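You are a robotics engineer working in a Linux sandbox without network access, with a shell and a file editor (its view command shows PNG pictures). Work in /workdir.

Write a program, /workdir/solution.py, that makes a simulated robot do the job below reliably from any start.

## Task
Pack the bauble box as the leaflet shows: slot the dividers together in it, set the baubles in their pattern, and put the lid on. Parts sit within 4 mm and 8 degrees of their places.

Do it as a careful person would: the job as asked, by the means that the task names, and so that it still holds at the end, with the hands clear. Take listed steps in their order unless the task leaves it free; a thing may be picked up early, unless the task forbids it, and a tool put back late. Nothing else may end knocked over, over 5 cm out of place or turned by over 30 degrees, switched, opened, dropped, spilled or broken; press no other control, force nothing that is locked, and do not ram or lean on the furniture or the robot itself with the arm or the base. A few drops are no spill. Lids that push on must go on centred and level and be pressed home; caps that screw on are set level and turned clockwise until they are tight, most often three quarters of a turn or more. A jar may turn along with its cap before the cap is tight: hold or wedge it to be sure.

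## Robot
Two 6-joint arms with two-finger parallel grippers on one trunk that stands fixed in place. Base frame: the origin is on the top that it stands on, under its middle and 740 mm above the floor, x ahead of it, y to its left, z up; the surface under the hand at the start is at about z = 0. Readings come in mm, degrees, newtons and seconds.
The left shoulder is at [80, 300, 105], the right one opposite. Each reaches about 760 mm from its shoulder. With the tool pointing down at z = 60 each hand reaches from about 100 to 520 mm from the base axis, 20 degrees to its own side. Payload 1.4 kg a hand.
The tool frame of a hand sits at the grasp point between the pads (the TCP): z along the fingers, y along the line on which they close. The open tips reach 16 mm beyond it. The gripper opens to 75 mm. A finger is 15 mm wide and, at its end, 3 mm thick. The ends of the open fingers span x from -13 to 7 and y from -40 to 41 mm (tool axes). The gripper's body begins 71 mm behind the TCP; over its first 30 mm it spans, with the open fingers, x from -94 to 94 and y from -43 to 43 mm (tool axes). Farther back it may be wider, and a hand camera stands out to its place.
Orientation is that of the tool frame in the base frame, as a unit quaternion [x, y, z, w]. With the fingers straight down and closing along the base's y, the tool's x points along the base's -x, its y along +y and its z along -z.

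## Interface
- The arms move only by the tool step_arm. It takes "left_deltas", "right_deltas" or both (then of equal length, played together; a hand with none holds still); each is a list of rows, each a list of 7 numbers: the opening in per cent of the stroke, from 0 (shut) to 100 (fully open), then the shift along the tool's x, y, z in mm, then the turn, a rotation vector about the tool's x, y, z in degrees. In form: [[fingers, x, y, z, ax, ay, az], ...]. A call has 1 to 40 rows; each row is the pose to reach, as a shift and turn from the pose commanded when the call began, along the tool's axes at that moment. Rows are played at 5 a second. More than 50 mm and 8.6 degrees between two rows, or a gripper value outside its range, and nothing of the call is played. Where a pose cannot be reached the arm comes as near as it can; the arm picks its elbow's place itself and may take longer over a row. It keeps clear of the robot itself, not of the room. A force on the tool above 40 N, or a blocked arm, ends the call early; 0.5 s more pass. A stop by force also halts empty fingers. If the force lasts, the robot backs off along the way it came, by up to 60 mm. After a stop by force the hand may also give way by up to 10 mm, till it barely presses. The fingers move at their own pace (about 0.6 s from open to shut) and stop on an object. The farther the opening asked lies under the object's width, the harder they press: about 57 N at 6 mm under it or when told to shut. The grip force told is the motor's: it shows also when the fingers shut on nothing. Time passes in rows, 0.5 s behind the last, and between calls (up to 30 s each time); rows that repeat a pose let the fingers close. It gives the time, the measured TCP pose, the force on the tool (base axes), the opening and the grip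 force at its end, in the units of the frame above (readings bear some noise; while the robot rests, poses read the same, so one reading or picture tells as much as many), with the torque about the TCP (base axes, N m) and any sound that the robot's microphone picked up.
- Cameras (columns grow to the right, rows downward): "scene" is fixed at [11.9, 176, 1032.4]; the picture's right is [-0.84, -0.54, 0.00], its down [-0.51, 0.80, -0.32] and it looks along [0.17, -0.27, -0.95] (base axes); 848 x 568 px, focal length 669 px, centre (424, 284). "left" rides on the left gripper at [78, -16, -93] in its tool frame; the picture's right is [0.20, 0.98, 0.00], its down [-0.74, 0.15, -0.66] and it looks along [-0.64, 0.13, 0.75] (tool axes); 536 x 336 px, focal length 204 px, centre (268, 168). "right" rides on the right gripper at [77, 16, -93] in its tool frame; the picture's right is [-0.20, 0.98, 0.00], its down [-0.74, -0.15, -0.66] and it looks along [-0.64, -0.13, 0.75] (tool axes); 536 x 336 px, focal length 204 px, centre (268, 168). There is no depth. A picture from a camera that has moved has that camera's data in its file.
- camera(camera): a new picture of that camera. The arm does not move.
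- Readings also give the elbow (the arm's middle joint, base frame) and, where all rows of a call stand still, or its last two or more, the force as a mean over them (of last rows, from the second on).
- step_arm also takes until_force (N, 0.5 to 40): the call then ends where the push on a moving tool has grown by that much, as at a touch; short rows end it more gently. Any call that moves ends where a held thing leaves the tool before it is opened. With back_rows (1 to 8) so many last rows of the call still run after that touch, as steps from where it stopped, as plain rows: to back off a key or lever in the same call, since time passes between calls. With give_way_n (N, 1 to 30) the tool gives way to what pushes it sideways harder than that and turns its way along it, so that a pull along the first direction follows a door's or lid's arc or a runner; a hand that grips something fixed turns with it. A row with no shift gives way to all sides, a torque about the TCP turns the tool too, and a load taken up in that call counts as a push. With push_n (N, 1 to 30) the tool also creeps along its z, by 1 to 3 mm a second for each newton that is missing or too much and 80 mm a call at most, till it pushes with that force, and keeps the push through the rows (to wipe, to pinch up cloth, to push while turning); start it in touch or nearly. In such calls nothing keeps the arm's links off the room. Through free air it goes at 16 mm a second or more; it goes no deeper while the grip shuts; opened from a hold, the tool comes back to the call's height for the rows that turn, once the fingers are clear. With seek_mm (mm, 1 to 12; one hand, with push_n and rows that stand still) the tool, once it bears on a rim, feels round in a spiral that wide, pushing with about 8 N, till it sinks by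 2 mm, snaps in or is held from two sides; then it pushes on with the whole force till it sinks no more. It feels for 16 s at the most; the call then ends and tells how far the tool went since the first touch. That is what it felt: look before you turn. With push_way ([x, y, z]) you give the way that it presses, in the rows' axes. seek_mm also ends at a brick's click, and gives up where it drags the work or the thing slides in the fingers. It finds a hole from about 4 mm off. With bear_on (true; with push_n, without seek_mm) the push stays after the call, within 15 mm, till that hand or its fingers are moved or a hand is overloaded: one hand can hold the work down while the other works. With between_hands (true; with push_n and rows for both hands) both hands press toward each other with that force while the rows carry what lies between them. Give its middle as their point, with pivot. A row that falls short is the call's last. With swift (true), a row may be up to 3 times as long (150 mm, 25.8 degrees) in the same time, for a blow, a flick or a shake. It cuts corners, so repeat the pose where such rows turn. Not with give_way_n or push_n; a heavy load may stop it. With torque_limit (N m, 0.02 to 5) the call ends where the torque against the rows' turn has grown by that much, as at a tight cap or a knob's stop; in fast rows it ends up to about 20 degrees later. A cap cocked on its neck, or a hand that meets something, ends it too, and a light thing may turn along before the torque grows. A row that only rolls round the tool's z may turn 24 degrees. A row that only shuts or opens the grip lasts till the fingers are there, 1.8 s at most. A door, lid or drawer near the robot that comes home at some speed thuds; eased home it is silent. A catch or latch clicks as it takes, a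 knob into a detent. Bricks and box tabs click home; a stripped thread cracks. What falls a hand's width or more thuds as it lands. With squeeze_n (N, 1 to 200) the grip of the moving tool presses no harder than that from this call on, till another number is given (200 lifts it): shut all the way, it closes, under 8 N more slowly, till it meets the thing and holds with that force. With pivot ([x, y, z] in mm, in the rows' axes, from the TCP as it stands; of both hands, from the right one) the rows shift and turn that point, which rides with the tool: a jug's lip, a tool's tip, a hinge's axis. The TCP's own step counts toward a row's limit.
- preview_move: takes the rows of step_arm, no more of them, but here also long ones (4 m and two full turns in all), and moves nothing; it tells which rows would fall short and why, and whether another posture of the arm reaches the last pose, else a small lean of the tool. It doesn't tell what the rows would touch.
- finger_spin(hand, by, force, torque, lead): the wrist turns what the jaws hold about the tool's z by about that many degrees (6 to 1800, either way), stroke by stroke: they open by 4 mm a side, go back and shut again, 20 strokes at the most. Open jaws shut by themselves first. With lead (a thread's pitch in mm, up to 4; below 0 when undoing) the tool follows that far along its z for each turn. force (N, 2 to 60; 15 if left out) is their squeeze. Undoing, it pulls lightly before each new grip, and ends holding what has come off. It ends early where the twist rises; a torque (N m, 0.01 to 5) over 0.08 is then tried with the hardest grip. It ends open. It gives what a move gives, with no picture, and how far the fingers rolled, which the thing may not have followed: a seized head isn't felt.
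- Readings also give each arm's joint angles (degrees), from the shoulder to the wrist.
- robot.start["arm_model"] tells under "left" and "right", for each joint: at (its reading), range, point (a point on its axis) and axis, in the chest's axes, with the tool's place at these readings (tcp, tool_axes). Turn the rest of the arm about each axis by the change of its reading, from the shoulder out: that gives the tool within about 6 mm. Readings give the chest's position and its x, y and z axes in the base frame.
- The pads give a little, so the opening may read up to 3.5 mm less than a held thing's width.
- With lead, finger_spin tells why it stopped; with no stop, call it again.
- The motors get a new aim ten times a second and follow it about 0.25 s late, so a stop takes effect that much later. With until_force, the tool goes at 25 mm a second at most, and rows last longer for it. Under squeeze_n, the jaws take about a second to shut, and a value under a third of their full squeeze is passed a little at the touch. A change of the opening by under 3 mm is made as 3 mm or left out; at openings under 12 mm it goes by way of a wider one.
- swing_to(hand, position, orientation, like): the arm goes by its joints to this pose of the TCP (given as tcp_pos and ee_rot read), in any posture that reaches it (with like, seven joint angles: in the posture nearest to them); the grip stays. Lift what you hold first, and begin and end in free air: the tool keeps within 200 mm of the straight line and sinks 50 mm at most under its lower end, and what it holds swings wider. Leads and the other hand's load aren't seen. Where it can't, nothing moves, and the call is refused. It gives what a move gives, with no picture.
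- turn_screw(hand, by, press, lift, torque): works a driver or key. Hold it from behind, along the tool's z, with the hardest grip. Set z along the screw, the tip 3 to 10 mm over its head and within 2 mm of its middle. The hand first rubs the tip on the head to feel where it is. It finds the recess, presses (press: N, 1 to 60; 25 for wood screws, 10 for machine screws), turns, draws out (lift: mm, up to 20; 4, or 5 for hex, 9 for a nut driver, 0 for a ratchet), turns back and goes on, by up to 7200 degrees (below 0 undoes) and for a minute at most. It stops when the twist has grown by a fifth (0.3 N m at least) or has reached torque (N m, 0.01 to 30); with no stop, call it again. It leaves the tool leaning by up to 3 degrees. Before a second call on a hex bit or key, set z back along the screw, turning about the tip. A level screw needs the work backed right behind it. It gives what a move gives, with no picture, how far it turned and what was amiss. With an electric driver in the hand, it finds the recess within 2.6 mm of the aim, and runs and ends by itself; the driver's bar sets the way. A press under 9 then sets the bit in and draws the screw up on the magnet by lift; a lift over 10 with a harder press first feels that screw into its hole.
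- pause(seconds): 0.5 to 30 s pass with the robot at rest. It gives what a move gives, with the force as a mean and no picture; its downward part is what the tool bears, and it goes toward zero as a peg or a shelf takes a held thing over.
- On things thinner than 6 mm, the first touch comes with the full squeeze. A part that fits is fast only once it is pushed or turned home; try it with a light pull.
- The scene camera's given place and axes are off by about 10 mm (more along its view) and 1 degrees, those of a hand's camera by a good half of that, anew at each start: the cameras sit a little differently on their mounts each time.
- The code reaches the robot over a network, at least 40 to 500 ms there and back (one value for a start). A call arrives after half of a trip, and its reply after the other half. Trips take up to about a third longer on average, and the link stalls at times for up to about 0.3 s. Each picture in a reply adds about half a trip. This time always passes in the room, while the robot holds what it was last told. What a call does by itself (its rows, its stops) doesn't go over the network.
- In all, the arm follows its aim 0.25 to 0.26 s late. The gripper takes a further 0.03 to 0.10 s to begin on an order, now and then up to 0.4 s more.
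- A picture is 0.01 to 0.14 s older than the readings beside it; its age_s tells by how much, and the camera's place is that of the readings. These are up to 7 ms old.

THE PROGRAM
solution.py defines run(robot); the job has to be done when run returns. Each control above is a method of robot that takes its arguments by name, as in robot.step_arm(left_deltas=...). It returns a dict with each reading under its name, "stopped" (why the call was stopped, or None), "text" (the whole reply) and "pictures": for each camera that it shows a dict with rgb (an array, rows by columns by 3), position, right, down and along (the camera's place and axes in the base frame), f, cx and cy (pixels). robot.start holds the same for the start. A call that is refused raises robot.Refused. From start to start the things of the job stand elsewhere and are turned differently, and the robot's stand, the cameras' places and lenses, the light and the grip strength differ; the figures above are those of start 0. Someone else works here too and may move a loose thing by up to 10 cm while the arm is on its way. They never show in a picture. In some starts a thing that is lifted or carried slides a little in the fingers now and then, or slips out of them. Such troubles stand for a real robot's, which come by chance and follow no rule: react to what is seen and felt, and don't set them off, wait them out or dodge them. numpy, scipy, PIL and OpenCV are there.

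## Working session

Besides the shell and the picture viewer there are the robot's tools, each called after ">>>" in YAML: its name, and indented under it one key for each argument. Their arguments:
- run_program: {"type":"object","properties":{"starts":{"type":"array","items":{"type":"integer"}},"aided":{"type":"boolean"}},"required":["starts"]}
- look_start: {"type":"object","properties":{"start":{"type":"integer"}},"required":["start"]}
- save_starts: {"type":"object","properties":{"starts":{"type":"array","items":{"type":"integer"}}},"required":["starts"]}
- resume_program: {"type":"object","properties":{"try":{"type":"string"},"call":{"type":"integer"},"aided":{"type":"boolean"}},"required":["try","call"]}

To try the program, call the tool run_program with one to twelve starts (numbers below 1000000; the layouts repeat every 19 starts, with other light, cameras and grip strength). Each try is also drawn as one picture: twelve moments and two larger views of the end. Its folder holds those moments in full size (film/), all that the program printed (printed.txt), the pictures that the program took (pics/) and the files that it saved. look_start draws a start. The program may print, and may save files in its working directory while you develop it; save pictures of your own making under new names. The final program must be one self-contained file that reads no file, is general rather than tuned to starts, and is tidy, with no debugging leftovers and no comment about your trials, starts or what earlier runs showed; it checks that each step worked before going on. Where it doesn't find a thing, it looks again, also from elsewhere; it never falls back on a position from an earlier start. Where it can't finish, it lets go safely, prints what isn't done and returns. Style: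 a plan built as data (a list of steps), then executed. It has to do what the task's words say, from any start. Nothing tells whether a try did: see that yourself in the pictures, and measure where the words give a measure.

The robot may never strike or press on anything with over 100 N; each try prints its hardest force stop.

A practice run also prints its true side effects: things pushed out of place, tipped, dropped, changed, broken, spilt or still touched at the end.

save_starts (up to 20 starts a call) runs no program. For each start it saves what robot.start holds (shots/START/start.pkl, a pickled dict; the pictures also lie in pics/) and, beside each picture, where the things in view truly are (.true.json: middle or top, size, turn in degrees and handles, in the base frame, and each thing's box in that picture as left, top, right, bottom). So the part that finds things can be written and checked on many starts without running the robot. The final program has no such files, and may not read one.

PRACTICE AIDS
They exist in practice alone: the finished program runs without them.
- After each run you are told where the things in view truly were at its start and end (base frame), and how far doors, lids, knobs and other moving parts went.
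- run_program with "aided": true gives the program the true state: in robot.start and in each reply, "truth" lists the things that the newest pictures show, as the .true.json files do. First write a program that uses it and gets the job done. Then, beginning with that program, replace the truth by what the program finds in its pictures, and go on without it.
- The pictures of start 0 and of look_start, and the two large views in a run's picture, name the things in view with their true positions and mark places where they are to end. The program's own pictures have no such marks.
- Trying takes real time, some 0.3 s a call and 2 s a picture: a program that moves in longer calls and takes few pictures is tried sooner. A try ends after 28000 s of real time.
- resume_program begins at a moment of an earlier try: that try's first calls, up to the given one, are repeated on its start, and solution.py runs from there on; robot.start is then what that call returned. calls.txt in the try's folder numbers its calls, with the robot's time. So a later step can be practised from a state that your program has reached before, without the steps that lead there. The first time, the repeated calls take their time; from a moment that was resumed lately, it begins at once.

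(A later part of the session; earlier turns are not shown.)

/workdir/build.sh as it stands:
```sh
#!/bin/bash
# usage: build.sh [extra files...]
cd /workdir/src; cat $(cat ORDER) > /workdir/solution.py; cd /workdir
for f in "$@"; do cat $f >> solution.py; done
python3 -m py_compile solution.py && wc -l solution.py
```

>>> run_program:
  starts: [209,210,211,212,213,214,215,216,217,218,219,220]
  aided: false

```text
start 209: the program ran to its end; ended at 680 s after 438 calls; force stops 0; side effects: none; picture: runs/049_start209/film.png
truly, at the start (base frame, mm): bauble box middle [242.0, -104.0, 27.0], turned 54.0 degrees; red divider middle [421.0, 176.0, 26.0], turned -87.0 degrees; red divider middle [469.0, 178.0, 26.0], turned -87.0 degrees; green divider middle [419.0, -330.0, 26.0], turned -91.0 degrees; green divider middle [467.0, -331.0, 26.0], turned -91.0 degrees; silver bauble middle [171.0, -332.0, 21.0], turned 88.0 degrees; gold bauble middle [131.0, -252.0, 21.0], turned -92.0 degrees; gold bauble middle [360.0, -393.0, 33.0], turned -91.0 degrees; gold bauble middle [301.0, -264.0, 33.0], turned -91.0 degrees; red bauble middle [299.0, -328.0, 33.0], turned -91.0 degrees; red bauble middle [363.0, -265.0, 33.0], turned -91.0 degrees; red bauble middle [298.0, -392.0, 33.0], turned -91.0 degrees; red bauble middle [361.0, -329.0, 33.0], turned -91.0 degrees; window lid middle [267.0, 188.0, 37.0], turned -67.0 degrees; parts board middle [347.0, -329.0, 8.0], turned -91.0 degrees; parts board middle [349.0, 172.0, 8.0], turned -87.0 degrees
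truly, at the end (base frame, mm): bauble box middle [241.0, -102.0, 27.0], turned 54.0 degrees; red divider middle [259.0, -116.0, 24.0], turned -126.0 degrees; red divider middle [222.0, -89.0, 24.0], turned -126.0 degrees; green divider middle [227.0, -121.0, 24.0], turned -36.0 degrees; green divider middle [255.0, -84.0, 24.0], turned -36.0 degrees; silver bauble middle [241.0, -103.0, 25.0], turned 173.0 degrees; gold bauble middle [202.0, -75.0, 25.0], turned -97.0 degrees; gold bauble middle [213.0, -140.0, 25.0], turned -18.0 degrees; gold bauble middle [280.0, -130.0, 25.0], turned -37.0 degrees; gold bauble middle [268.0, -64.0, 25.0], turned -55.0 degrees; red bauble middle [176.0, -111.0, 25.0], turned -30.0 degrees; red bauble middle [230.0, -37.0, 25.0], turned -47.0 degrees; red bauble middle [306.0, -93.0, 25.0], turned -38.0 degrees; red bauble middle [251.0, -168.0, 25.0], turned -57.0 degrees; window lid middle [241.0, -103.0, 58.0], turned -127.0 degrees; parts board middle [347.0, -329.0, 8.0], turned -91.0 degrees
The box is packed.

start 210: the program ran to its end; ended at 1114 s after 588 calls; force stops 0; side effects: none; picture: runs/049_start210/film.png
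truly, at the start (base frame, mm): bauble box middle [302.0, 149.0, 27.0], turned -137.0 degrees; red divider middle [402.0, 393.0, 26.0], turned -90.0 degrees; red divider middle [450.0, 392.0, 26.0], turned -90.0 degrees; green divider middle [417.0, -105.0, 26.0], turned -92.0 degrees; green divider middle [465.0, -107.0, 26.0], turned -92.0 degrees; silver bauble middle [233.0, -162.0, 33.0], turned -92.0 degrees; gold bauble middle [169.0, -42.0, 21.0], turned -23.0 degrees; gold bauble middle [135.0, -190.0, 21.0], turned -173.0 degrees; gold bauble middle [357.0, -167.0, 33.0], turned -92.0 degrees; gold bauble middle [300.0, -36.0, 33.0], turned -92.0 degrees; red bauble middle [297.0, -100.0, 33.0], turned -92.0 degrees; red bauble middle [362.0, -39.0, 33.0], turned -92.0 degrees; red bauble middle [295.0, -164.0, 33.0], turned -92.0 degrees; red bauble middle [359.0, -103.0, 33.0], turned -92.0 degrees; window lid middle [272.0, 457.0, 37.0], turned -36.0 degrees; parts board middle [330.0, 393.0, 8.0], turned -90.0 degrees
truly, at the end (base frame, mm): bauble box middle [302.0, 289.0, 49.0], turned -126.0 degrees; red divider middle [329.0, 256.0, 58.0], turned -175.0 degrees; red divider middle [283.0, 303.0, 50.0], turned -126.0 degrees; green divider middle [293.0, 247.0, 58.0], turned 22.0 degrees; green divider middle [465.0, -101.0, 31.0], turned -92.0 degrees; silver bauble middle [232.0, -162.0, 33.0], turned -93.0 degrees; gold bauble middle [169.0, -42.0, 21.0], turned -23.0 degrees; gold bauble middle [135.0, -190.0, 21.0], turned -173.0 degrees; gold bauble middle [356.0, -168.0, 33.0], turned -93.0 degrees; gold bauble middle [300.0, -37.0, 33.0], turned -93.0 degrees; red bauble middle [297.0, -101.0, 33.0], turned -93.0 degrees; red bauble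 middle [362.0, -40.0, 33.0], turned -93.0 degrees; red bauble middle [294.0, -165.0, 33.0], turned -93.0 degrees; red bauble middle [359.0, -104.0, 33.0], turned -93.0 degrees; window lid middle [272.0, 457.0, 37.0], turned -36.0 degrees; parts board middle [331.0, 393.0, 8.0], turned -90.0 degrees
green divider in the second notches: it doesn't go in
green divider in the second notches: no green divider is to be found
green divider in the second notches: no green divider is to be found
green divider in the second notches: no green divider is to be found
green divider in the second notches: no green divider is to be found
green divider in the second notches: no green divider is to be found
green divider in the second notches: the box isn't to be seen
green divider in the second notches: the box isn't to be seen
Not done: green divider in the second notches; silver bauble in the middle; gold bauble at the first side; gold bauble at the second side; gold bauble at the third side; gold bauble at the fourth side; red bauble in the first corner; red bauble in the second corner; red bauble in the third corner; red bauble in the fourth corner; pink lid on the box

start 211: the program ran to its end; ended at 954 s after 520 calls; force stops 0; side effects: none; picture: runs/049_start211/film.png
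truly, at the start (base frame, mm): bauble box middle [325.0, 198.0, 27.0], turned -97.0 degrees; red divider middle [415.0, 497.0, 26.0], turned -91.0 degrees; red divider middle [463.0, 496.0, 26.0], turned -91.0 degrees; green divider middle [418.0, -50.0, 26.0], turned -87.0 degrees; green divider middle [466.0, -47.0, 26.0], turned -87.0 degrees; silver bauble middle [155.0, -77.0, 21.0], turned -117.0 degrees; gold bauble middle [142.0, 0.0, 21.0], turned -52.0 degrees; gold bauble middle [154.0, 93.0, 21.0], turned -5.0 degrees; gold bauble middle [364.0, -117.0, 33.0], turned -87.0 degrees; gold bauble middle [294.0, 7.0, 33.0], turned -87.0 degrees; red bauble middle [298.0, -57.0, 33.0], turned -87.0 degrees; red bauble middle [433.0, 104.0, 17.0], turned -90.0 degrees; red bauble middle [302.0, -121.0, 33.0], turned -87.0 degrees; red bauble middle [360.0, -53.0, 33.0], turned -87.0 degrees; window lid middle [276.0, 543.0, 37.0], turned 51.0 degrees; box leaflet middle [613.0, 208.0, 133.0], turned -89.0 degrees
truly, at the end (base frame, mm): bauble box middle [327.0, 197.0, 27.0], turned -97.0 degrees; red divider middle [350.0, 195.0, 24.0], turned -97.0 degrees; red divider middle [304.0, 200.0, 24.0], turned -97.0 degrees; green divider middle [325.0, 175.0, 24.0], turned -6.0 degrees; green divider middle [330.0, 220.0, 24.0], turned -7.0 degrees; silver bauble middle [326.0, 198.0, 25.0], turned -73.0 degrees; gold bauble middle [321.0, 151.0, 25.0], turned -8.0 degrees; gold bauble middle [332.0, 244.0, 25.0], turned 38.0 degrees; gold bauble middle [374.0, 193.0, 25.0], turned -55.0 degrees; gold bauble middle [281.0, 203.0, 25.0], turned -63.0 degrees; red bauble middle [276.0, 156.0, 25.0], turned -65.0 degrees; red bauble middle [285.0, 250.0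, 25.0], turned 76.0 degrees; red bauble middle [378.0, 239.0, 25.0], turned -33.0 degrees; red bauble middle [368.0, 146.0, 25.0], turned -63.0 degrees; window lid middle [328.0, 197.0, 58.0], turned -7.0 degrees; parts board middle [342.0, 498.0, 8.0], turned -91.0 degrees
The box is packed.

start 212: the program ran to its end; ended at 848 s after 580 calls; force stops 0; side effects: none; picture: runs/049_start212/film.png
truly, at the start (base frame, mm): bauble box middle [392.0, 55.0, 27.0], turned -60.0 degrees; red divider middle [395.0, 301.0, 26.0], turned -92.0 degrees; red divider middle [443.0, 300.0, 26.0], turned -92.0 degrees; green divider middle [432.0, -168.0, 26.0], turned -89.0 degrees; green divider middle [480.0, -167.0, 26.0], turned -89.0 degrees; silver bauble middle [152.0, -143.0, 21.0], turned 68.0 degrees; gold bauble middle [140.0, -64.0, 21.0], turned 49.0 degrees; gold bauble middle [375.0, -233.0, 33.0], turned -89.0 degrees; gold bauble middle [311.0, -106.0, 33.0], turned -89.0 degrees; red bauble middle [373.0, -105.0, 33.0], turned -89.0 degrees; red bauble middle [313.0, -234.0, 33.0], turned -89.0 degrees; red bauble middle [459.0, -322.0, 17.0], turned -148.0 degrees; window lid middle [277.0, 398.0, 37.0], turned -132.0 degrees; parts board middle [323.0, 303.0, 8.0], turned -92.0 degrees; parts board middle [360.0, -169.0, 8.0], turned -89.0 degrees; box leaflet middle [615.0, 70.0, 133.0], turned -90.0 degrees
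truly, at the end (base frame, mm): bauble box middle [391.0, 54.0, 27.0], turned -60.0 degrees; red divider middle [371.0, 43.0, 24.0], turned 119.0 degrees; red divider middle [411.0, 65.0, 24.0], turned -60.0 degrees; green divider middle [403.0, 34.0, 24.0], turned -151.0 degrees; green divider middle [380.0, 74.0, 24.0], turned -151.0 degrees; silver bauble middle [391.0, 54.0, 25.0], turned 106.0 degrees; gold bauble middle [351.0, 29.0, 25.0], turned 78.0 degrees; gold bauble middle [432.0, 76.0, 25.0], turned 134.0 degrees; gold bauble middle [417.0, 14.0, 25.0], turned -65.0 degrees; gold bauble middle [369.0, 96.0, 25.0], turned -81.0 degrees; red bauble middle [373.0, -8.0, 25.0], turned -80.0 degrees; red bauble middle [327.0, 72.0, 25.0], turned -70.0 degrees; red bauble middle [456.0, 37.0, 25.0], turned -57.0 degrees; red bauble middle [408.0, 117.0, 25.0], turned -82.0 degrees; window lid middle [392.0, 55.0, 58.0], turned -150.0 degrees; parts board middle [323.0, 303.0, 8.0], turned -92.0 degrees
gold bauble at the third side: the fingers don't get down to the gold bauble
The box is packed.

start 213: the program ran to its end; ended at 742 s after 508 calls; force stops 0; side effects: none; picture: runs/049_start213/film.png
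truly, at the start (base frame, mm): bauble box middle [340.0, 195.0, 27.0], turned -63.0 degrees; red divider middle [430.0, 467.0, 26.0], turned -89.0 degrees; red divider middle [478.0, 467.0, 26.0], turned -89.0 degrees; green divider middle [421.0, -56.0, 26.0], turned -90.0 degrees; green divider middle [469.0, -56.0, 26.0], turned -90.0 degrees; silver bauble middle [144.0, 10.0, 21.0], turned 8.0 degrees; gold bauble middle [167.0, -87.0, 21.0], turned 53.0 degrees; gold bauble middle [167.0, 71.0, 21.0], turned -47.0 degrees; gold bauble middle [363.0, -121.0, 33.0], turned -90.0 degrees; gold bauble middle [301.0, 7.0, 33.0], turned -90.0 degrees; red bauble middle [423.0, 108.0, 17.0], turned 90.0 degrees; red bauble middle [363.0, 7.0, 33.0], turned -90.0 degrees; red bauble middle [301.0, -121.0, 33.0], turned -90.0 degrees; red bauble middle [363.0, -57.0, 33.0], turned -90.0 degrees; window lid middle [274.0, 470.0, 37.0], turned -176.0 degrees; parts board middle [358.0, 466.0, 8.0], turned -89.0 degrees
truly, at the end (base frame, mm): bauble box middle [336.0, 195.0, 27.0], turned -63.0 degrees; red divider middle [357.0, 205.0, 24.0], turned 117.0 degrees; red divider middle [316.0, 185.0, 24.0], turned 117.0 degrees; green divider middle [347.0, 175.0, 24.0], turned 27.0 degrees; green divider middle [326.0, 216.0, 24.0], turned 26.0 degrees; silver bauble middle [337.0, 195.0, 25.0], turned 56.0 degrees; gold bauble middle [379.0, 215.0, 25.0], turned 111.0 degrees; gold bauble middle [316.0, 238.0, 25.0], turned 0.0 degrees; gold bauble middle [357.0, 154.0, 25.0], turned -70.0 degrees; gold bauble middle [295.0, 173.0, 25.0], turned -64.0 degrees; red bauble middle [273.0, 216.0, 25.0], turned -133.0 degrees; red bauble middle [314.0, 132.0, 25.0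], turned -85.0 degrees; red bauble middle [356.0, 258.0, 25.0], turned -34.0 degrees; red bauble middle [397.0, 175.0, 25.0], turned -64.0 degrees; window lid middle [337.0, 195.0, 58.0], turned 117.0 degrees; parts board middle [359.0, 466.0, 8.0], turned -89.0 degrees
red bauble in the first corner: the red bauble doesn't lie as it did
The box is packed.

start 214: the program ran to its end; ended at 926 s after 519 calls; force stops 0; side effects: none; picture: runs/049_start214/film.png
truly, at the start (base frame, mm): bauble box middle [352.0, 47.0, 27.0], turned 83.0 degrees; red divider middle [416.0, 294.0, 26.0], turned -91.0 degrees; red divider middle [464.0, 293.0, 26.0], turned -91.0 degrees; green divider middle [412.0, -220.0, 26.0], turned -90.0 degrees; green divider middle [460.0, -220.0, 26.0], turned -90.0 degrees; silver bauble middle [135.0, -336.0, 17.0], turned -61.0 degrees; gold bauble middle [164.0, -188.0, 21.0], turned 59.0 degrees; gold bauble middle [230.0, -220.0, 33.0], turned -90.0 degrees; gold bauble middle [354.0, -284.0, 33.0], turned -90.0 degrees; gold bauble middle [292.0, -156.0, 33.0], turned -90.0 degrees; red bauble middle [292.0, -220.0, 33.0], turned -90.0 degrees; red bauble middle [354.0, -156.0, 33.0], turned -90.0 degrees; red bauble middle [292.0, -284.0, 33.0], turned -90.0 degrees; red bauble middle [354.0, -220.0, 33.0], turned -90.0 degrees; window lid middle [267.0, 263.0, 37.0], turned 86.0 degrees; parts board middle [344.0, 296.0, 8.0], turned -91.0 degrees
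truly, at the end (base frame, mm): bauble box middle [351.0, 49.0, 27.0], turned 83.0 degrees; red divider middle [375.0, 46.0, 24.0], turned -97.0 degrees; red divider middle [329.0, 52.0, 24.0], turned -97.0 degrees; green divider middle [348.0, 26.0, 24.0], turned 173.0 degrees; green divider middle [355.0, 72.0, 24.0], turned 173.0 degrees; silver bauble middle [352.0, 49.0, 25.0], turned 140.0 degrees; gold bauble middle [305.0, 55.0, 25.0], turned 104.0 degrees; gold bauble middle [345.0, 4.0, 25.0], turned -68.0 degrees; gold bauble middle [398.0, 41.0, 25.0], turned -48.0 degrees; gold bauble middle [358.0, 96.0, 25.0], turned -69.0 degrees; red bauble middle [298.0, 8.0, 25.0], turned -57.0 degrees; red bauble middle [310.0, 100.0, 25.0], turned -58.0 degrees; red bauble middle [405.0, 90.0, 25.0], turned -47.0 degrees; red bauble middle [392.0, -3.0, 25.0], turned -54.0 degrees; window lid middle [351.0, 49.0, 58.0], turned 83.0 degrees; parts board middle [344.0, 296.0, 8.0], turned -91.0 degrees
silver bauble in the middle: the silver bauble doesn't lie as it did
The box is packed.

start 215: the program ran to its end; ended at 687 s after 476 calls; force stops 0; side effects: none; picture: runs/049_start215/film.png
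truly, at the start (base frame, mm): bauble box middle [308.0, 183.0, 27.0], turned 79.0 degrees; red divider middle [423.0, 467.0, 26.0], turned -86.0 degrees; red divider middle [470.0, 470.0, 26.0], turned -86.0 degrees; green divider middle [412.0, -20.0, 26.0], turned -90.0 degrees; green divider middle [460.0, -20.0, 26.0], turned -90.0 degrees; silver bauble middle [142.0, -9.0, 21.0], turned -45.0 degrees; gold bauble middle [147.0, -98.0, 21.0], turned -6.0 degrees; gold bauble middle [153.0, 56.0, 21.0], turned -10.0 degrees; gold bauble middle [302.0, -172.0, 17.0], turned -180.0 degrees; gold bauble middle [292.0, 44.0, 33.0], turned -90.0 degrees; red bauble middle [292.0, -20.0, 33.0], turned -90.0 degrees; red bauble middle [354.0, 44.0, 33.0], turned -90.0 degrees; red bauble middle [292.0, -84.0, 33.0], turned -90.0 degrees; red bauble middle [354.0, -20.0, 33.0], turned -90.0 degrees; window lid middle [309.0, 369.0, 37.0], turned -83.0 degrees; parts board middle [351.0, 461.0, 8.0], turned -86.0 degrees
truly, at the end (base frame, mm): bauble box middle [306.0, 184.0, 27.0], turned 80.0 degrees; red divider middle [328.0, 181.0, 24.0], turned -100.0 degrees; red divider middle [283.0, 189.0, 24.0], turned -100.0 degrees; green divider middle [301.0, 162.0, 24.0], turned -10.0 degrees; green divider middle [310.0, 208.0, 24.0], turned -10.0 degrees; silver bauble middle [305.0, 184.0, 25.0], turned -3.0 degrees; gold bauble middle [298.0, 137.0, 25.0], turned 45.0 degrees; gold bauble middle [260.0, 193.0, 25.0], turned 29.0 degrees; gold bauble middle [352.0, 176.0, 25.0], turned 11.0 degrees; gold bauble middle [314.0, 230.0, 25.0], turned -50.0 degrees; red bauble middle [251.0, 148.0, 25.0], turned -71.0 degrees; red bauble middle [266.0, 238.0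, 25.0], turned -70.0 degrees; red bauble middle [360.0, 221.0, 25.0], turned -41.0 degrees; red bauble middle [342.0, 130.0, 25.0], turned -71.0 degrees; window lid middle [305.0, 184.0, 58.0], turned -100.0 degrees; parts board middle [351.0, 461.0, 8.0], turned -86.0 degrees
The box is packed.

start 216: the program ran to its end; ended at 802 s after 525 calls; force stops 0; side effects: none; picture: runs/049_start216/film.png
truly, at the start (base frame, mm): bauble box middle [317.0, 126.0, 27.0], turned -9.0 degrees; red divider middle [417.0, 384.0, 26.0], turned -93.0 degrees; red divider middle [465.0, 381.0, 26.0], turned -93.0 degrees; green divider middle [412.0, -120.0, 26.0], turned -90.0 degrees; green divider middle [460.0, -120.0, 26.0], turned -90.0 degrees; silver bauble middle [166.0, -232.0, 21.0], turned 159.0 degrees; gold bauble middle [137.0, -165.0, 21.0], turned 84.0 degrees; gold bauble middle [169.0, -57.0, 21.0], turned 126.0 degrees; gold bauble middle [354.0, -184.0, 33.0], turned -90.0 degrees; gold bauble middle [292.0, -56.0, 33.0], turned -90.0 degrees; red bauble middle [446.0, -264.0, 18.0], turned -180.0 degrees; red bauble middle [291.0, -123.0, 33.0], turned 0.0 degrees; red bauble middle [292.0, -184.0, 33.0], turned -90.0 degrees; red bauble middle [354.0, -120.0, 33.0], turned -90.0 degrees; window lid middle [261.0, 338.0, 37.0], turned 110.0 degrees; parts board middle [345.0, 388.0, 8.0], turned -93.0 degrees
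truly, at the end (base frame, mm): bauble box middle [313.0, 126.0, 27.0], turned -10.0 degrees; red divider middle [317.0, 149.0, 24.0], turned 171.0 degrees; red divider middle [309.0, 103.0, 24.0], turned 171.0 degrees; green divider middle [336.0, 122.0, 24.0], turned -99.0 degrees; green divider middle [290.0, 130.0, 24.0], turned -99.0 degrees; silver bauble middle [315.0, 127.0, 25.0], turned -152.0 degrees; gold bauble middle [322.0, 174.0, 25.0], turned 106.0 degrees; gold bauble middle [306.0, 79.0, 25.0], turned 157.0 degrees; gold bauble middle [361.0, 119.0, 25.0], turned -48.0 degrees; gold bauble middle [267.0, 134.0, 25.0], turned -60.0 degrees; red bauble middle [275.0, 180.0, 25.0], turned -49.0 degrees; red bauble middle [258.0, 87.0, 25.0], turned -18.0 degrees; red bauble middle [367.0, 165.0, 25.0], turned -49.0 degrees; red bauble middle [352.0, 71.0, 25.0], turned -60.0 degrees; window lid middle [313.0, 126.0, 58.0], turned 80.0 degrees; parts board middle [345.0, 388.0, 8.0], turned -93.0 degrees
The box is packed.

start 217: the program ran to its end; ended at 912 s after 514 calls; force stops 0; side effects: none; picture: runs/049_start217/film.png
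truly, at the start (base frame, mm): bauble box middle [350.0, 145.0, 27.0], turned -93.0 degrees; red divider middle [407.0, 364.0, 26.0], turned -93.0 degrees; red divider middle [455.0, 361.0, 26.0], turned -93.0 degrees; green divider middle [412.0, -120.0, 26.0], turned -90.0 degrees; green divider middle [460.0, -120.0, 26.0], turned -90.0 degrees; silver bauble middle [164.0, -152.0, 21.0], turned -4.0 degrees; gold bauble middle [135.0, -7.0, 21.0], turned -165.0 degrees; gold bauble middle [166.0, -81.0, 21.0], turned -167.0 degrees; gold bauble middle [354.0, -184.0, 33.0], turned -90.0 degrees; gold bauble middle [292.0, -56.0, 33.0], turned -90.0 degrees; red bauble middle [292.0, -120.0, 33.0], turned -90.0 degrees; red bauble middle [354.0, -56.0, 33.0], turned -90.0 degrees; red bauble middle [292.0, -184.0, 33.0], turned -90.0 degrees; red bauble middle [354.0, -120.0, 33.0], turned -90.0 degrees; window lid middle [267.0, 396.0, 37.0], turned -150.0 degrees; parts board middle [335.0, 368.0, 8.0], turned -93.0 degrees
truly, at the end (base frame, mm): bauble box middle [359.0, 143.0, 27.0], turned -94.0 degrees; red divider middle [382.0, 141.0, 24.0], turned 86.0 degrees; red divider middle [336.0, 144.0, 24.0], turned 86.0 degrees; green divider middle [358.0, 119.0, 24.0], turned -4.0 degrees; green divider middle [361.0, 165.0, 24.0], turned -4.0 degrees; silver bauble middle [359.0, 143.0, 25.0], turned 42.0 degrees; gold bauble middle [313.0, 145.0, 25.0], turned -127.0 degrees; gold bauble middle [357.0, 95.0, 25.0], turned -129.0 degrees; gold bauble middle [406.0, 140.0, 25.0], turned -55.0 degrees; gold bauble middle [362.0, 191.0, 25.0], turned -54.0 degrees; red bauble middle [309.0, 100.0, 25.0], turned -74.0 degrees; red bauble middle [313.0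, 192.0, 25.0], turned -65.0 degrees; red bauble middle [408.0, 187.0, 25.0], turned -75.0 degrees; red bauble middle [401.0, 93.0, 25.0], turned -74.0 degrees; window lid middle [360.0, 142.0, 58.0], turned 176.0 degrees; parts board middle [336.0, 368.0, 8.0], turned -93.0 degrees
red bauble in the fourth corner: the fingers missed the red bauble
The box is packed.

start 218: the program ran to its end; ended at 795 s after 511 calls; force stops 0; side effects: none; picture: runs/049_start218/film.png
truly, at the start (base frame, mm): bauble box middle [277.0, 138.0, 27.0], turned 124.0 degrees; red divider middle [415.0, 405.0, 26.0], turned -78.0 degrees; red divider middle [462.0, 415.0, 26.0], turned -78.0 degrees; green divider middle [418.0, -111.0, 26.0], turned -90.0 degrees; green divider middle [466.0, -111.0, 26.0], turned -90.0 degrees; silver bauble middle [132.0, -198.0, 21.0], turned -92.0 degrees; gold bauble middle [158.0, -131.0, 21.0], turned 3.0 degrees; gold bauble middle [137.0, -58.0, 21.0], turned 165.0 degrees; gold bauble middle [406.0, -264.0, 17.0], turned 95.0 degrees; gold bauble middle [297.0, -48.0, 33.0], turned -90.0 degrees; red bauble middle [298.0, -112.0, 33.0], turned -90.0 degrees; red bauble middle [359.0, -48.0, 33.0], turned -90.0 degrees; red bauble middle [298.0, -176.0, 33.0], turned -90.0 degrees; red bauble middle [360.0, -112.0, 33.0], turned -90.0 degrees; window lid middle [282.0, 474.0, 37.0], turned 161.0 degrees; parts board middle [345.0, 391.0, 8.0], turned -78.0 degrees
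truly, at the end (base frame, mm): bauble box middle [275.0, 138.0, 27.0], turned 124.0 degrees; red divider middle [294.0, 151.0, 24.0], turned 124.0 degrees; red divider middle [256.0, 125.0, 24.0], turned 124.0 degrees; green divider middle [288.0, 119.0, 24.0], turned -146.0 degrees; green divider middle [262.0, 157.0, 24.0], turned -146.0 degrees; silver bauble middle [277.0, 138.0, 25.0], turned 6.0 degrees; gold bauble middle [301.0, 99.0, 25.0], turned 39.0 degrees; gold bauble middle [237.0, 111.0, 25.0], turned -164.0 degrees; gold bauble middle [315.0, 164.0, 25.0], turned 81.0 degrees; gold bauble middle [250.0, 177.0, 25.0], turned -66.0 degrees; red bauble middle [261.0, 73.0, 25.0], turned -66.0 degrees; red bauble middle [210.0, 150.0, 25.0], turned -86.0 degrees; red bauble middle [287.0, 202.0, 25.0], turned -55.0 degrees; red bauble middle [339.0, 126.0, 25.0], turned -76.0 degrees; window lid middle [275.0, 138.0, 58.0], turned 124.0 degrees; parts board middle [345.0, 391.0, 8.0], turned -78.0 degrees
The box is packed.

start 219: the program ran to its end; ended at 797 s after 529 calls; force stops 0; side effects: none; picture: runs/049_start219/film.png
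truly, at the start (base frame, mm): bauble box middle [291.0, 159.0, 27.0], turned 156.0 degrees; red divider middle [363.0, 397.0, 26.0], turned -84.0 degrees; red divider middle [411.0, 402.0, 26.0], turned -84.0 degrees; green divider middle [362.0, -120.0, 26.0], turned -90.0 degrees; green divider middle [410.0, -120.0, 26.0], turned -90.0 degrees; silver bauble middle [116.0, -158.0, 21.0], turned 53.0 degrees; gold bauble middle [180.0, -56.0, 33.0], turned -90.0 degrees; gold bauble middle [113.0, -43.0, 21.0], turned 131.0 degrees; gold bauble middle [304.0, -184.0, 33.0], turned -90.0 degrees; gold bauble middle [242.0, -56.0, 33.0], turned -90.0 degrees; red bauble middle [403.0, -276.0, 17.0], turned -142.0 degrees; red bauble middle [354.0, 29.0, 18.0], turned -90.0 degrees; red bauble middle [242.0, -184.0, 33.0], turned -90.0 degrees; red bauble middle [304.0, -120.0, 33.0], turned -90.0 degrees; window lid middle [240.0, 384.0, 37.0], turned -84.0 degrees; parts board middle [291.0, 389.0, 8.0], turned -84.0 degrees
truly, at the end (base frame, mm): bauble box middle [289.0, 159.0, 27.0], turned 156.0 degrees; red divider middle [298.0, 180.0, 24.0], turned 156.0 degrees; red divider middle [280.0, 138.0, 24.0], turned 156.0 degrees; green divider middle [310.0, 150.0, 24.0], turned -114.0 degrees; green divider middle [268.0, 169.0, 24.0], turned -114.0 degrees; silver bauble middle [288.0, 160.0, 25.0], turned 68.0 degrees; gold bauble middle [270.0, 114.0, 25.0], turned -63.0 degrees; gold bauble middle [332.0, 140.0, 25.0], turned 178.0 degrees; gold bauble middle [308.0, 202.0, 25.0], turned -53.0 degrees; gold bauble middle [246.0, 178.0, 25.0], turned -65.0 degrees; red bauble middle [266.0, 221.0, 25.0], turned -79.0 degrees; red bauble middle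 [226.0, 135.0, 25.0], turned -87.0 degrees; red bauble middle [352.0, 183.0, 25.0], turned -43.0 degrees; red bauble middle [313.0, 97.0, 25.0], turned -74.0 degrees; window lid middle [289.0, 158.0, 58.0], turned -113.0 degrees; parts board middle [292.0, 389.0, 8.0], turned -84.0 degrees
The box is packed.

start 220: the program ran to its end; ended at 814 s after 546 calls; force stops 0; side effects: none; picture: runs/049_start220/film.png
truly, at the start (base frame, mm): bauble box middle [261.0, 35.0, 27.0], turned 75.0 degrees; red divider middle [402.0, 289.0, 26.0], turned -100.0 degrees; red divider middle [449.0, 280.0, 26.0], turned -100.0 degrees; green divider middle [412.0, -220.0, 26.0], turned -90.0 degrees; green divider middle [460.0, -220.0, 26.0], turned -90.0 degrees; silver bauble middle [142.0, -327.0, 21.0], turned -100.0 degrees; gold bauble middle [230.0, -156.0, 33.0], turned -90.0 degrees; gold bauble middle [156.0, -201.0, 21.0], turned -38.0 degrees; gold bauble middle [354.0, -284.0, 33.0], turned -90.0 degrees; gold bauble middle [292.0, -156.0, 33.0], turned -90.0 degrees; red bauble middle [292.0, -220.0, 33.0], turned -90.0 degrees; red bauble middle [449.0, -61.0, 17.0], turned -162.0 degrees; red bauble middle [292.0, -284.0, 33.0], turned -90.0 degrees; red bauble middle [394.0, -387.0, 17.0], turned -127.0 degrees; window lid middle [288.0, 366.0, 37.0], turned 113.0 degrees; parts board middle [331.0, 301.0, 8.0], turned -100.0 degrees
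truly, at the end (base frame, mm): bauble box middle [261.0, 35.0, 27.0], turned 74.0 degrees; red divider middle [283.0, 28.0, 24.0], turned 74.0 degrees; red divider middle [239.0, 40.0, 24.0], turned 74.0 degrees; green divider middle [255.0, 12.0, 24.0], turned -16.0 degrees; green divider middle [267.0, 56.0, 24.0], turned -16.0 degrees; silver bauble middle [261.0, 35.0, 25.0], turned -56.0 degrees; gold bauble middle [215.0, 47.0, 25.0], turned -68.0 degrees; gold bauble middle [249.0, -10.0, 25.0], turned -4.0 degrees; gold bauble middle [305.0, 22.0, 25.0], turned -36.0 degrees; gold bauble middle [274.0, 80.0, 25.0], turned -57.0 degrees; red bauble middle [202.0, 3.0, 25.0], turned -46.0 degrees; red bauble middle [228.0, 94.0, 25.0], turned -67.0 degrees; red bauble middle [294.0, -23.0, 25.0], turned -43.0 degrees; red bauble middle [318.0, 67.0, 25.0], turned -66.0 degrees; window lid middle [262.0, 34.0, 58.0], turned 74.0 degrees; parts board middle [331.0, 301.0, 8.0], turned -100.0 degrees
silver bauble in the middle: the fingers don't get down to the silver bauble
red bauble in the first corner: the red bauble doesn't lie as it did
The box is packed.
```

View /workdir/runs/049_start210/film.png

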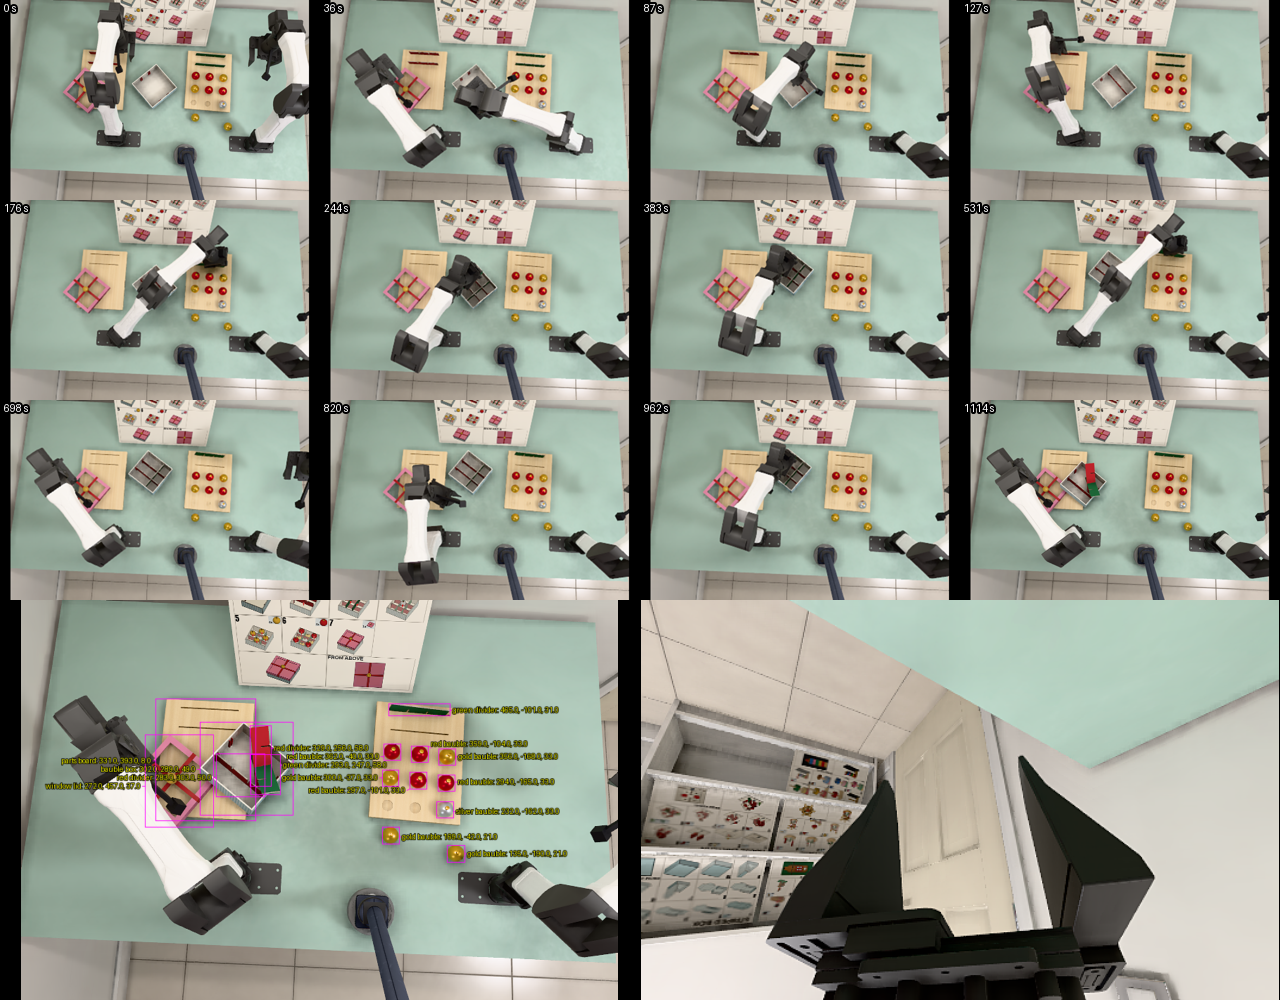

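```bash
cd /workdir; cp solution.py tmp/solution_049.py; ls runs/049_start210 runs/049_start210/pics | head -30; ls runs/049_start210/pics | wc -l; head -5 runs/049_start210/calls.txt | cut -c1-300; cat src/dev.py
```

```text
runs/049_start210:
calls.txt
film
film.png
pics
printed.txt
solution.py

runs/049_start210/pics:
000_left.json
000_left.png
000_right.json
000_right.png
000_scene.json
000_scene.png
006_left.json
006_left.png
008_left.json
008_left.png
011_left.json
011_left.png
015_left.json
015_left.png
019_right.json
019_right.png
022_right.json
022_right.png
026_right.json
026_right.png
028_right.json
228
1 0.9 s swing_to
2 1.8 s swing_to
3 4.0 s step_arm
4 6.5 s step_arm
5 6.6 s camera


import pickle, time, builtins, traceback
np.set_printoptions(precision=1, suppress=True, linewidth=200)
_log = None; LAST = {}
def log(*a):
    builtins.print(f'{SPY.t:6.1f} #{SPY.n} p{SPY.pics}', *a, file=_log); _log.flush()
class Keeper(pickle.Pickler):
    def persistent_id(s, o):
        if o is SPY or o is SPY._r: return 'robot'
        if isinstance(o, type) and globals().get(o.__name__) is o: return 'G:' + o.__name__
        if isinstance(o, Step): return f'S:{PLAN.index(o)}'
        if callable(o) and not isinstance(o, type) and getattr(o, '__name__', '') == 'misses_of': return 'none'
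def print(*a):
    builtins.print(*a); log('PRINT', *a)
    try: Keeper(open(f'state{SPY.n}.pkl', 'wb')).dump(SPY.W)
    except Exception as e: log('nodump', repr(e))
class Spy:
    """development only: logs every call"""
    def __init__(s, robot):
        s._r, s.start, s.Refused = robot, robot.start, robot.Refused
        s.truth, s.t, s.last = robot.start.get('truth'), robot.start['t'], robot.start
        s.f = open('log.pkl', 'wb'); s.calls = open('moves.pkl', 'wb'); s.n = 0; s.tags = []; s.W = None; s.pics = 0
    def __getattr__(s, name):
        def call(**kw):
            r = getattr(s._r, name)(**kw); s.n += 1; tag = '/'.join(s.tags[-2:])
            s.t = r.get('t', s.t)
            if name == 'camera':
                s.truth = r.get('truth'); c = kw['camera']; a = s.W.arms.get(c)
                pickle.dump(dict(tag=tag, cam=c, call=s.n, pic=r['pictures'][c], truth=s.truth, read=a and a.read, slack=a and a.slack, tool=a and a.pose,
                    camera=a and a.pose @ a.mount, given=a and a.given_mount, opening=a and a.opening, box=s.W.box,
                    held=a and a.held and (a.held.thing.name, a.held.in_hand)), s.f); s.f.flush(); s.pics += 1
            elif name != 'preview_move':
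                s.last = r
                pickle.dump((s.n, name, tag, kw, {k: v for k, v in r.items() if k not in ('pictures', 'truth')}), s.calls); s.calls.flush()
                extra = [l for l in r['text'].split('\n') if l and not l.startswith(('left_', 'right_', 'chest', 't:', 'stops so far', 'head pan')) and 'joints allow' not in l]
                if extra or r.get('stopped'): log('   !', r.get('stopped'), *extra)
            return r
        return call
def true_of(thing, pose):
    T = [t for t in SPY.truth or [] if thing.NAME in t['name'] and 'box' not in t['name'] and (thing.NAME == 'lid' or thing.colour in t['name'])]
    if not T: return ''
    c = apply(pose, [0, 0, {'divider': 20, 'bauble': 3, 'lid': 21}[thing.NAME]])
    t = min(T, key=lambda t: np.linalg.norm(t['centre'] - c))
    yaw = '' if thing.NAME == 'bauble' else f" dyaw {wrap(yaw_of(pose) - t['yaw'], 90):.1f}"
    return f"| est-true {c - t['centre']} tilt {angle_between(pose[:3, 2], UP):.0f}/{t['tilt']}{yaw}"
def in_box(thing, place):
    B = [t for t in SPY.truth or [] if t['name'] == 'bauble box']
    if not B: return ''
    yaw = yaw_of(SPY.W.box); box = flat_pose(*B[0]['centre'][:2], 0, yaw + wrap(B[0]['yaw'] - yaw, 90))
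    return 'SLOT' + true_of(thing, box @ place)
def spy_on(owner, name, after=None, tag=True):
    f = owner[name] if isinstance(owner, dict) else getattr(owner, name)
    def g(*a, **k):
        if tag: SPY.tags.append(name)
        r = 'EXC'
        try:
            r = f(*a, **k); return r
        finally:
            if tag: SPY.tags.pop()
            if after:
                try: after(r, *a, **k)
                except Exception as e: log('devlog', name, repr(e))
    if isinstance(owner, dict): owner[name] = g
    else: setattr(owner, name, g)
def _box(r, W, view, **k):
    B = [t for t in SPY.truth or [] if t['name'] == 'bauble box']
    if r is None: log('    box not seen')
    elif not B or np.linalg.norm(r[:2, 3] - B[0]['centre'][:2]) > 2 or abs(r[2, 3]) > 1.5: log('    box', r[:3, 3], f'yaw {yaw_of(r):.1f} tilt {angle_between(r[:3, 2], UP):.1f} lanes {W.lanes:.1f}', *[(t['centre'], t['yaw']) for t in B])
def _held(r, g):
    p = g.arm.pose @ g.in_hand; t = g.thing; x = ''
    if t.NAME == 'divider': x = 'SLID' if g.slid() else ''
    log('    held', f'open {g.arm.opening}', g.in_hand[:3, 3], true_of(t, p), x)
def _line(r, arm, *poses, **k):
    if SPY.tags[-1:] and SPY.tags[-1] in ('slide_home', 'wiggle', 'come_down') and np.abs(arm.pose[:3, 3] - poses[-1][:3, 3]).max() > 3.5: log('      line', SPY.tags[-1], f'z {poses[-1][2, 3]:.0f} miss', arm.pose[:3, 3] - poses[-1][:3, 3], offset_from(poses[-1], arm.pose)[:3], 'F', SPY.last[arm.side + '_force'])
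_run = run
def run(robot):
    global SPY, _log
    _log = open('dev.txt', 'w'); SPY = Spy(robot); G = globals()
    init = World.__init__
    def init2(W, *a): SPY.W = W; init(W, *a)
    World.__init__ = init2
    spy_on(Sphere, '__init__', lambda r, s, *a, **k: LAST.update(sphere=s), False)
    spy_on(G, 'best_axis', lambda r, e: LAST.update(axis=f'{angle_between(r, UP):.0f} ev {e.max():.1f}'), False)
    spy_on(World, 'calibrate'); spy_on(World, 'search')
    spy_on(World, 'survey', lambda r, W: [log('known', t.name, t.place, true_of(t, t.pose)) for t in W.loose] + [log('leaflet', W.leaflet_foot, 'left edge', W.left_edge)])
    spy_on(World, 'see_box', _box, False)
    spy_on(World, 'inspect', lambda r, W, t: log('  inspect', t.name, r, t.place, true_of(t, t.pose)))
    spy_on(G, 'pick', lambda r, W, g: log('  pick', r, g.arm.side, g.thing.name, f'cost {g.cost:.0f} rel {angle_between(g.in_hand[:3, 2], -UP):.0f} open {g.arm.opening}', g.arm.joints))
    spy_on(Grasp, 'look', _held, False)
    spy_on(G, 'bring_over', lambda r, W, g, p: log('  over', r is not None, g.arm.joints)); spy_on(G, 'put_down', lambda r, *a: log('  put_down', r))
    spy_on(G, 'roll_back', lambda r, *a: log('  roll_back', r)); spy_on(G, 'relay', lambda r, *a: log('  relay', r)); spy_on(G, 'come_down', lambda r, arm, pose, *a: log('     down', arm.pose[:3, 3] - pose[:3, 3]))
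    spy_on(G, 'empty_dimple', lambda r, v, d: log('    dimple', d, r))
    spy_on(G, 'slide_home', lambda r, *a: log('  slide_home', r)); spy_on(G, 'wiggle'); spy_on(Arm, 'line', _line, False)
    spy_on(Arm, 'press', lambda r, arm, *a: log('      press', r[:3, 3], 'after', arm.pose[:3, 3]))
    for K in (Divider, Bauble, Lid):
        spy_on(K, 'refit', lambda r, t, W, v: log('    refit', r, t.place, true_of(t, t.pose), f'raw {angle_between(best_axis(t.evidence), UP):.0f} ev {t.evidence.max():.2f} ' + ' '.join(f'{getattr(LAST["sphere"], k):.2f}' for k in ('sight', 'support', 'filled')) if t.NAME == 'bauble' else ''), False)
        spy_on(K, 'sits', lambda r, t, W, p: log('  sits', r, LAST.get('axis') if t.NAME == 'bauble' else t.place, in_box(t, p)))
    def stop(r, W, s):
        if SPY.pics > 300: raise SystemError('too long')
    _note = World.note
    def note(W, v): stop(0, 0, 0); _note(W, v)
    World.note = note
    spy_on(G, 'do', lambda r, W, s: log('STEP', s.name, r)); spy_on(World, 'box_stays', lambda r, W, v: log('    stays', r)); spy_on(G, 'recover', lambda r, *a, **k: log('  recover', r))
    if robot.start['t'] > 50:
        def resumed(W):
            W.calibrate(); T = {}
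            for arm in W.arms.values():
                W.go(arm, np.array([10.0, 0, 95, 70, 90, 0])); arm.look(); T.update({(t['name'], tuple(t['centre'])): t for t in SPY.truth})
            SPY.camera(camera='scene'); T.update({(t['name'], tuple(t['centre'])): t for t in SPY.truth})
            B = [t for t in T.values() if t['name'] == 'bauble box'][0]; W.box = flat_pose(*B['centre'][:2], 0, B['yaw']); W.lanes = 1.0
            for step in PLAN:
                c = apply(W.box @ step.place, [0, 0, {'divider': 20, 'bauble': 3, 'lid': 21}[step.kind.NAME]])
                if any(step.kind.NAME in t['name'] and 'box' not in t['name'] and np.linalg.norm(c - t['centre']) < 6 for t in T.values()):
                    W.packed[step] = step.kind(step.colour, W.box @ step.place, 1.0); W.done.add(step)
            for t in json.load(open(f"/workdir/shots/{int(os.getcwd().split('start')[-1].split('_')[0]) % 19}/pics/000_scene.true.json"))['things']:
                if 'divider' in t['name']: W.loose.append(Divider(t['name'].split()[0], flat_pose(*t['centre'][:2], 6, t['yaw'])))
            W.place_board('red'); W.place_board('green'); W.loose = []
            log('resumed with', len(W.packed), W.boards.keys()); W.search(W.all_known, 8)
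        import json, os
        World.survey = resumed
    if robot.start['t'] > 50:
        SPY.start = dict(robot.start); SPY.start['pictures'] = {}
        for c in ('left', 'right'):
            r = robot.camera(camera=c); SPY.start['pictures'][c] = r['pictures'][c]
            for k, v in r.items():
                if k != 'pictures': SPY.start.setdefault(k, v)
        log('start keys', list(SPY.start))
    try: _run(SPY)
    except Exception: print(traceback.format_exc())
    builtins.print('end t', SPY.t, 'pics', SPY.pics)
```

```bash
cd /workdir && ./build.sh src/dev.py
```

```text
2630 solution.py
```

>>> run_program:
  starts: [210]
  aided: true

```text
start 210: the program ran to its end; ended at 704 s after 486 calls; force stops 0; side effects: none; picture: runs/050_start210/film.png
truly, at the start (base frame, mm): bauble box middle [302.0, 149.0, 27.0], turned -137.0 degrees; red divider middle [402.0, 393.0, 26.0], turned -90.0 degrees; red divider middle [450.0, 392.0, 26.0], turned -90.0 degrees; green divider middle [417.0, -105.0, 26.0], turned -92.0 degrees; green divider middle [465.0, -107.0, 26.0], turned -92.0 degrees; silver bauble middle [233.0, -162.0, 33.0], turned -92.0 degrees; gold bauble middle [169.0, -42.0, 21.0], turned -23.0 degrees; gold bauble middle [135.0, -190.0, 21.0], turned -173.0 degrees; gold bauble middle [357.0, -167.0, 33.0], turned -92.0 degrees; gold bauble middle [300.0, -36.0, 33.0], turned -92.0 degrees; red bauble middle [297.0, -100.0, 33.0], turned -92.0 degrees; red bauble middle [362.0, -39.0, 33.0], turned -92.0 degrees; red bauble middle [295.0, -164.0, 33.0], turned -92.0 degrees; red bauble middle [359.0, -103.0, 33.0], turned -92.0 degrees; window lid middle [272.0, 457.0, 37.0], turned -36.0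 degrees; parts board middle [330.0, 393.0, 8.0], turned -90.0 degrees
truly, at the end (base frame, mm): bauble box middle [308.0, 145.0, 27.0], turned -137.0 degrees; red divider middle [324.0, 128.0, 24.0], turned -137.0 degrees; red divider middle [293.0, 162.0, 24.0], turned -137.0 degrees; green divider middle [291.0, 129.0, 24.0], turned -47.0 degrees; green divider middle [325.0, 160.0, 24.0], turned -47.0 degrees; silver bauble middle [308.0, 145.0, 25.0], turned -51.0 degrees; gold bauble middle [276.0, 179.0, 25.0], turned 20.0 degrees; gold bauble middle [341.0, 111.0, 25.0], turned -151.0 degrees; gold bauble middle [273.0, 115.0, 25.0], turned -51.0 degrees; gold bauble middle [342.0, 178.0, 25.0], turned -70.0 degrees; red bauble middle [241.0, 148.0, 25.0], turned -71.0 degrees; red bauble middle [309.0, 212.0, 25.0], turned -60.0 degrees; red bauble middle [372.0, 142.0, 25.0], turned -61.0 degrees; red bauble middle [307.0, 82.0, 25.0], turned -71.0 degrees; window lid middle [307.0, 146.0, 58.0], turned -137.0 degrees; parts board middle [331.0, 393.0, 8.0], turned -90.0 degrees
The box is packed.
end t 704.4 pics 97
```

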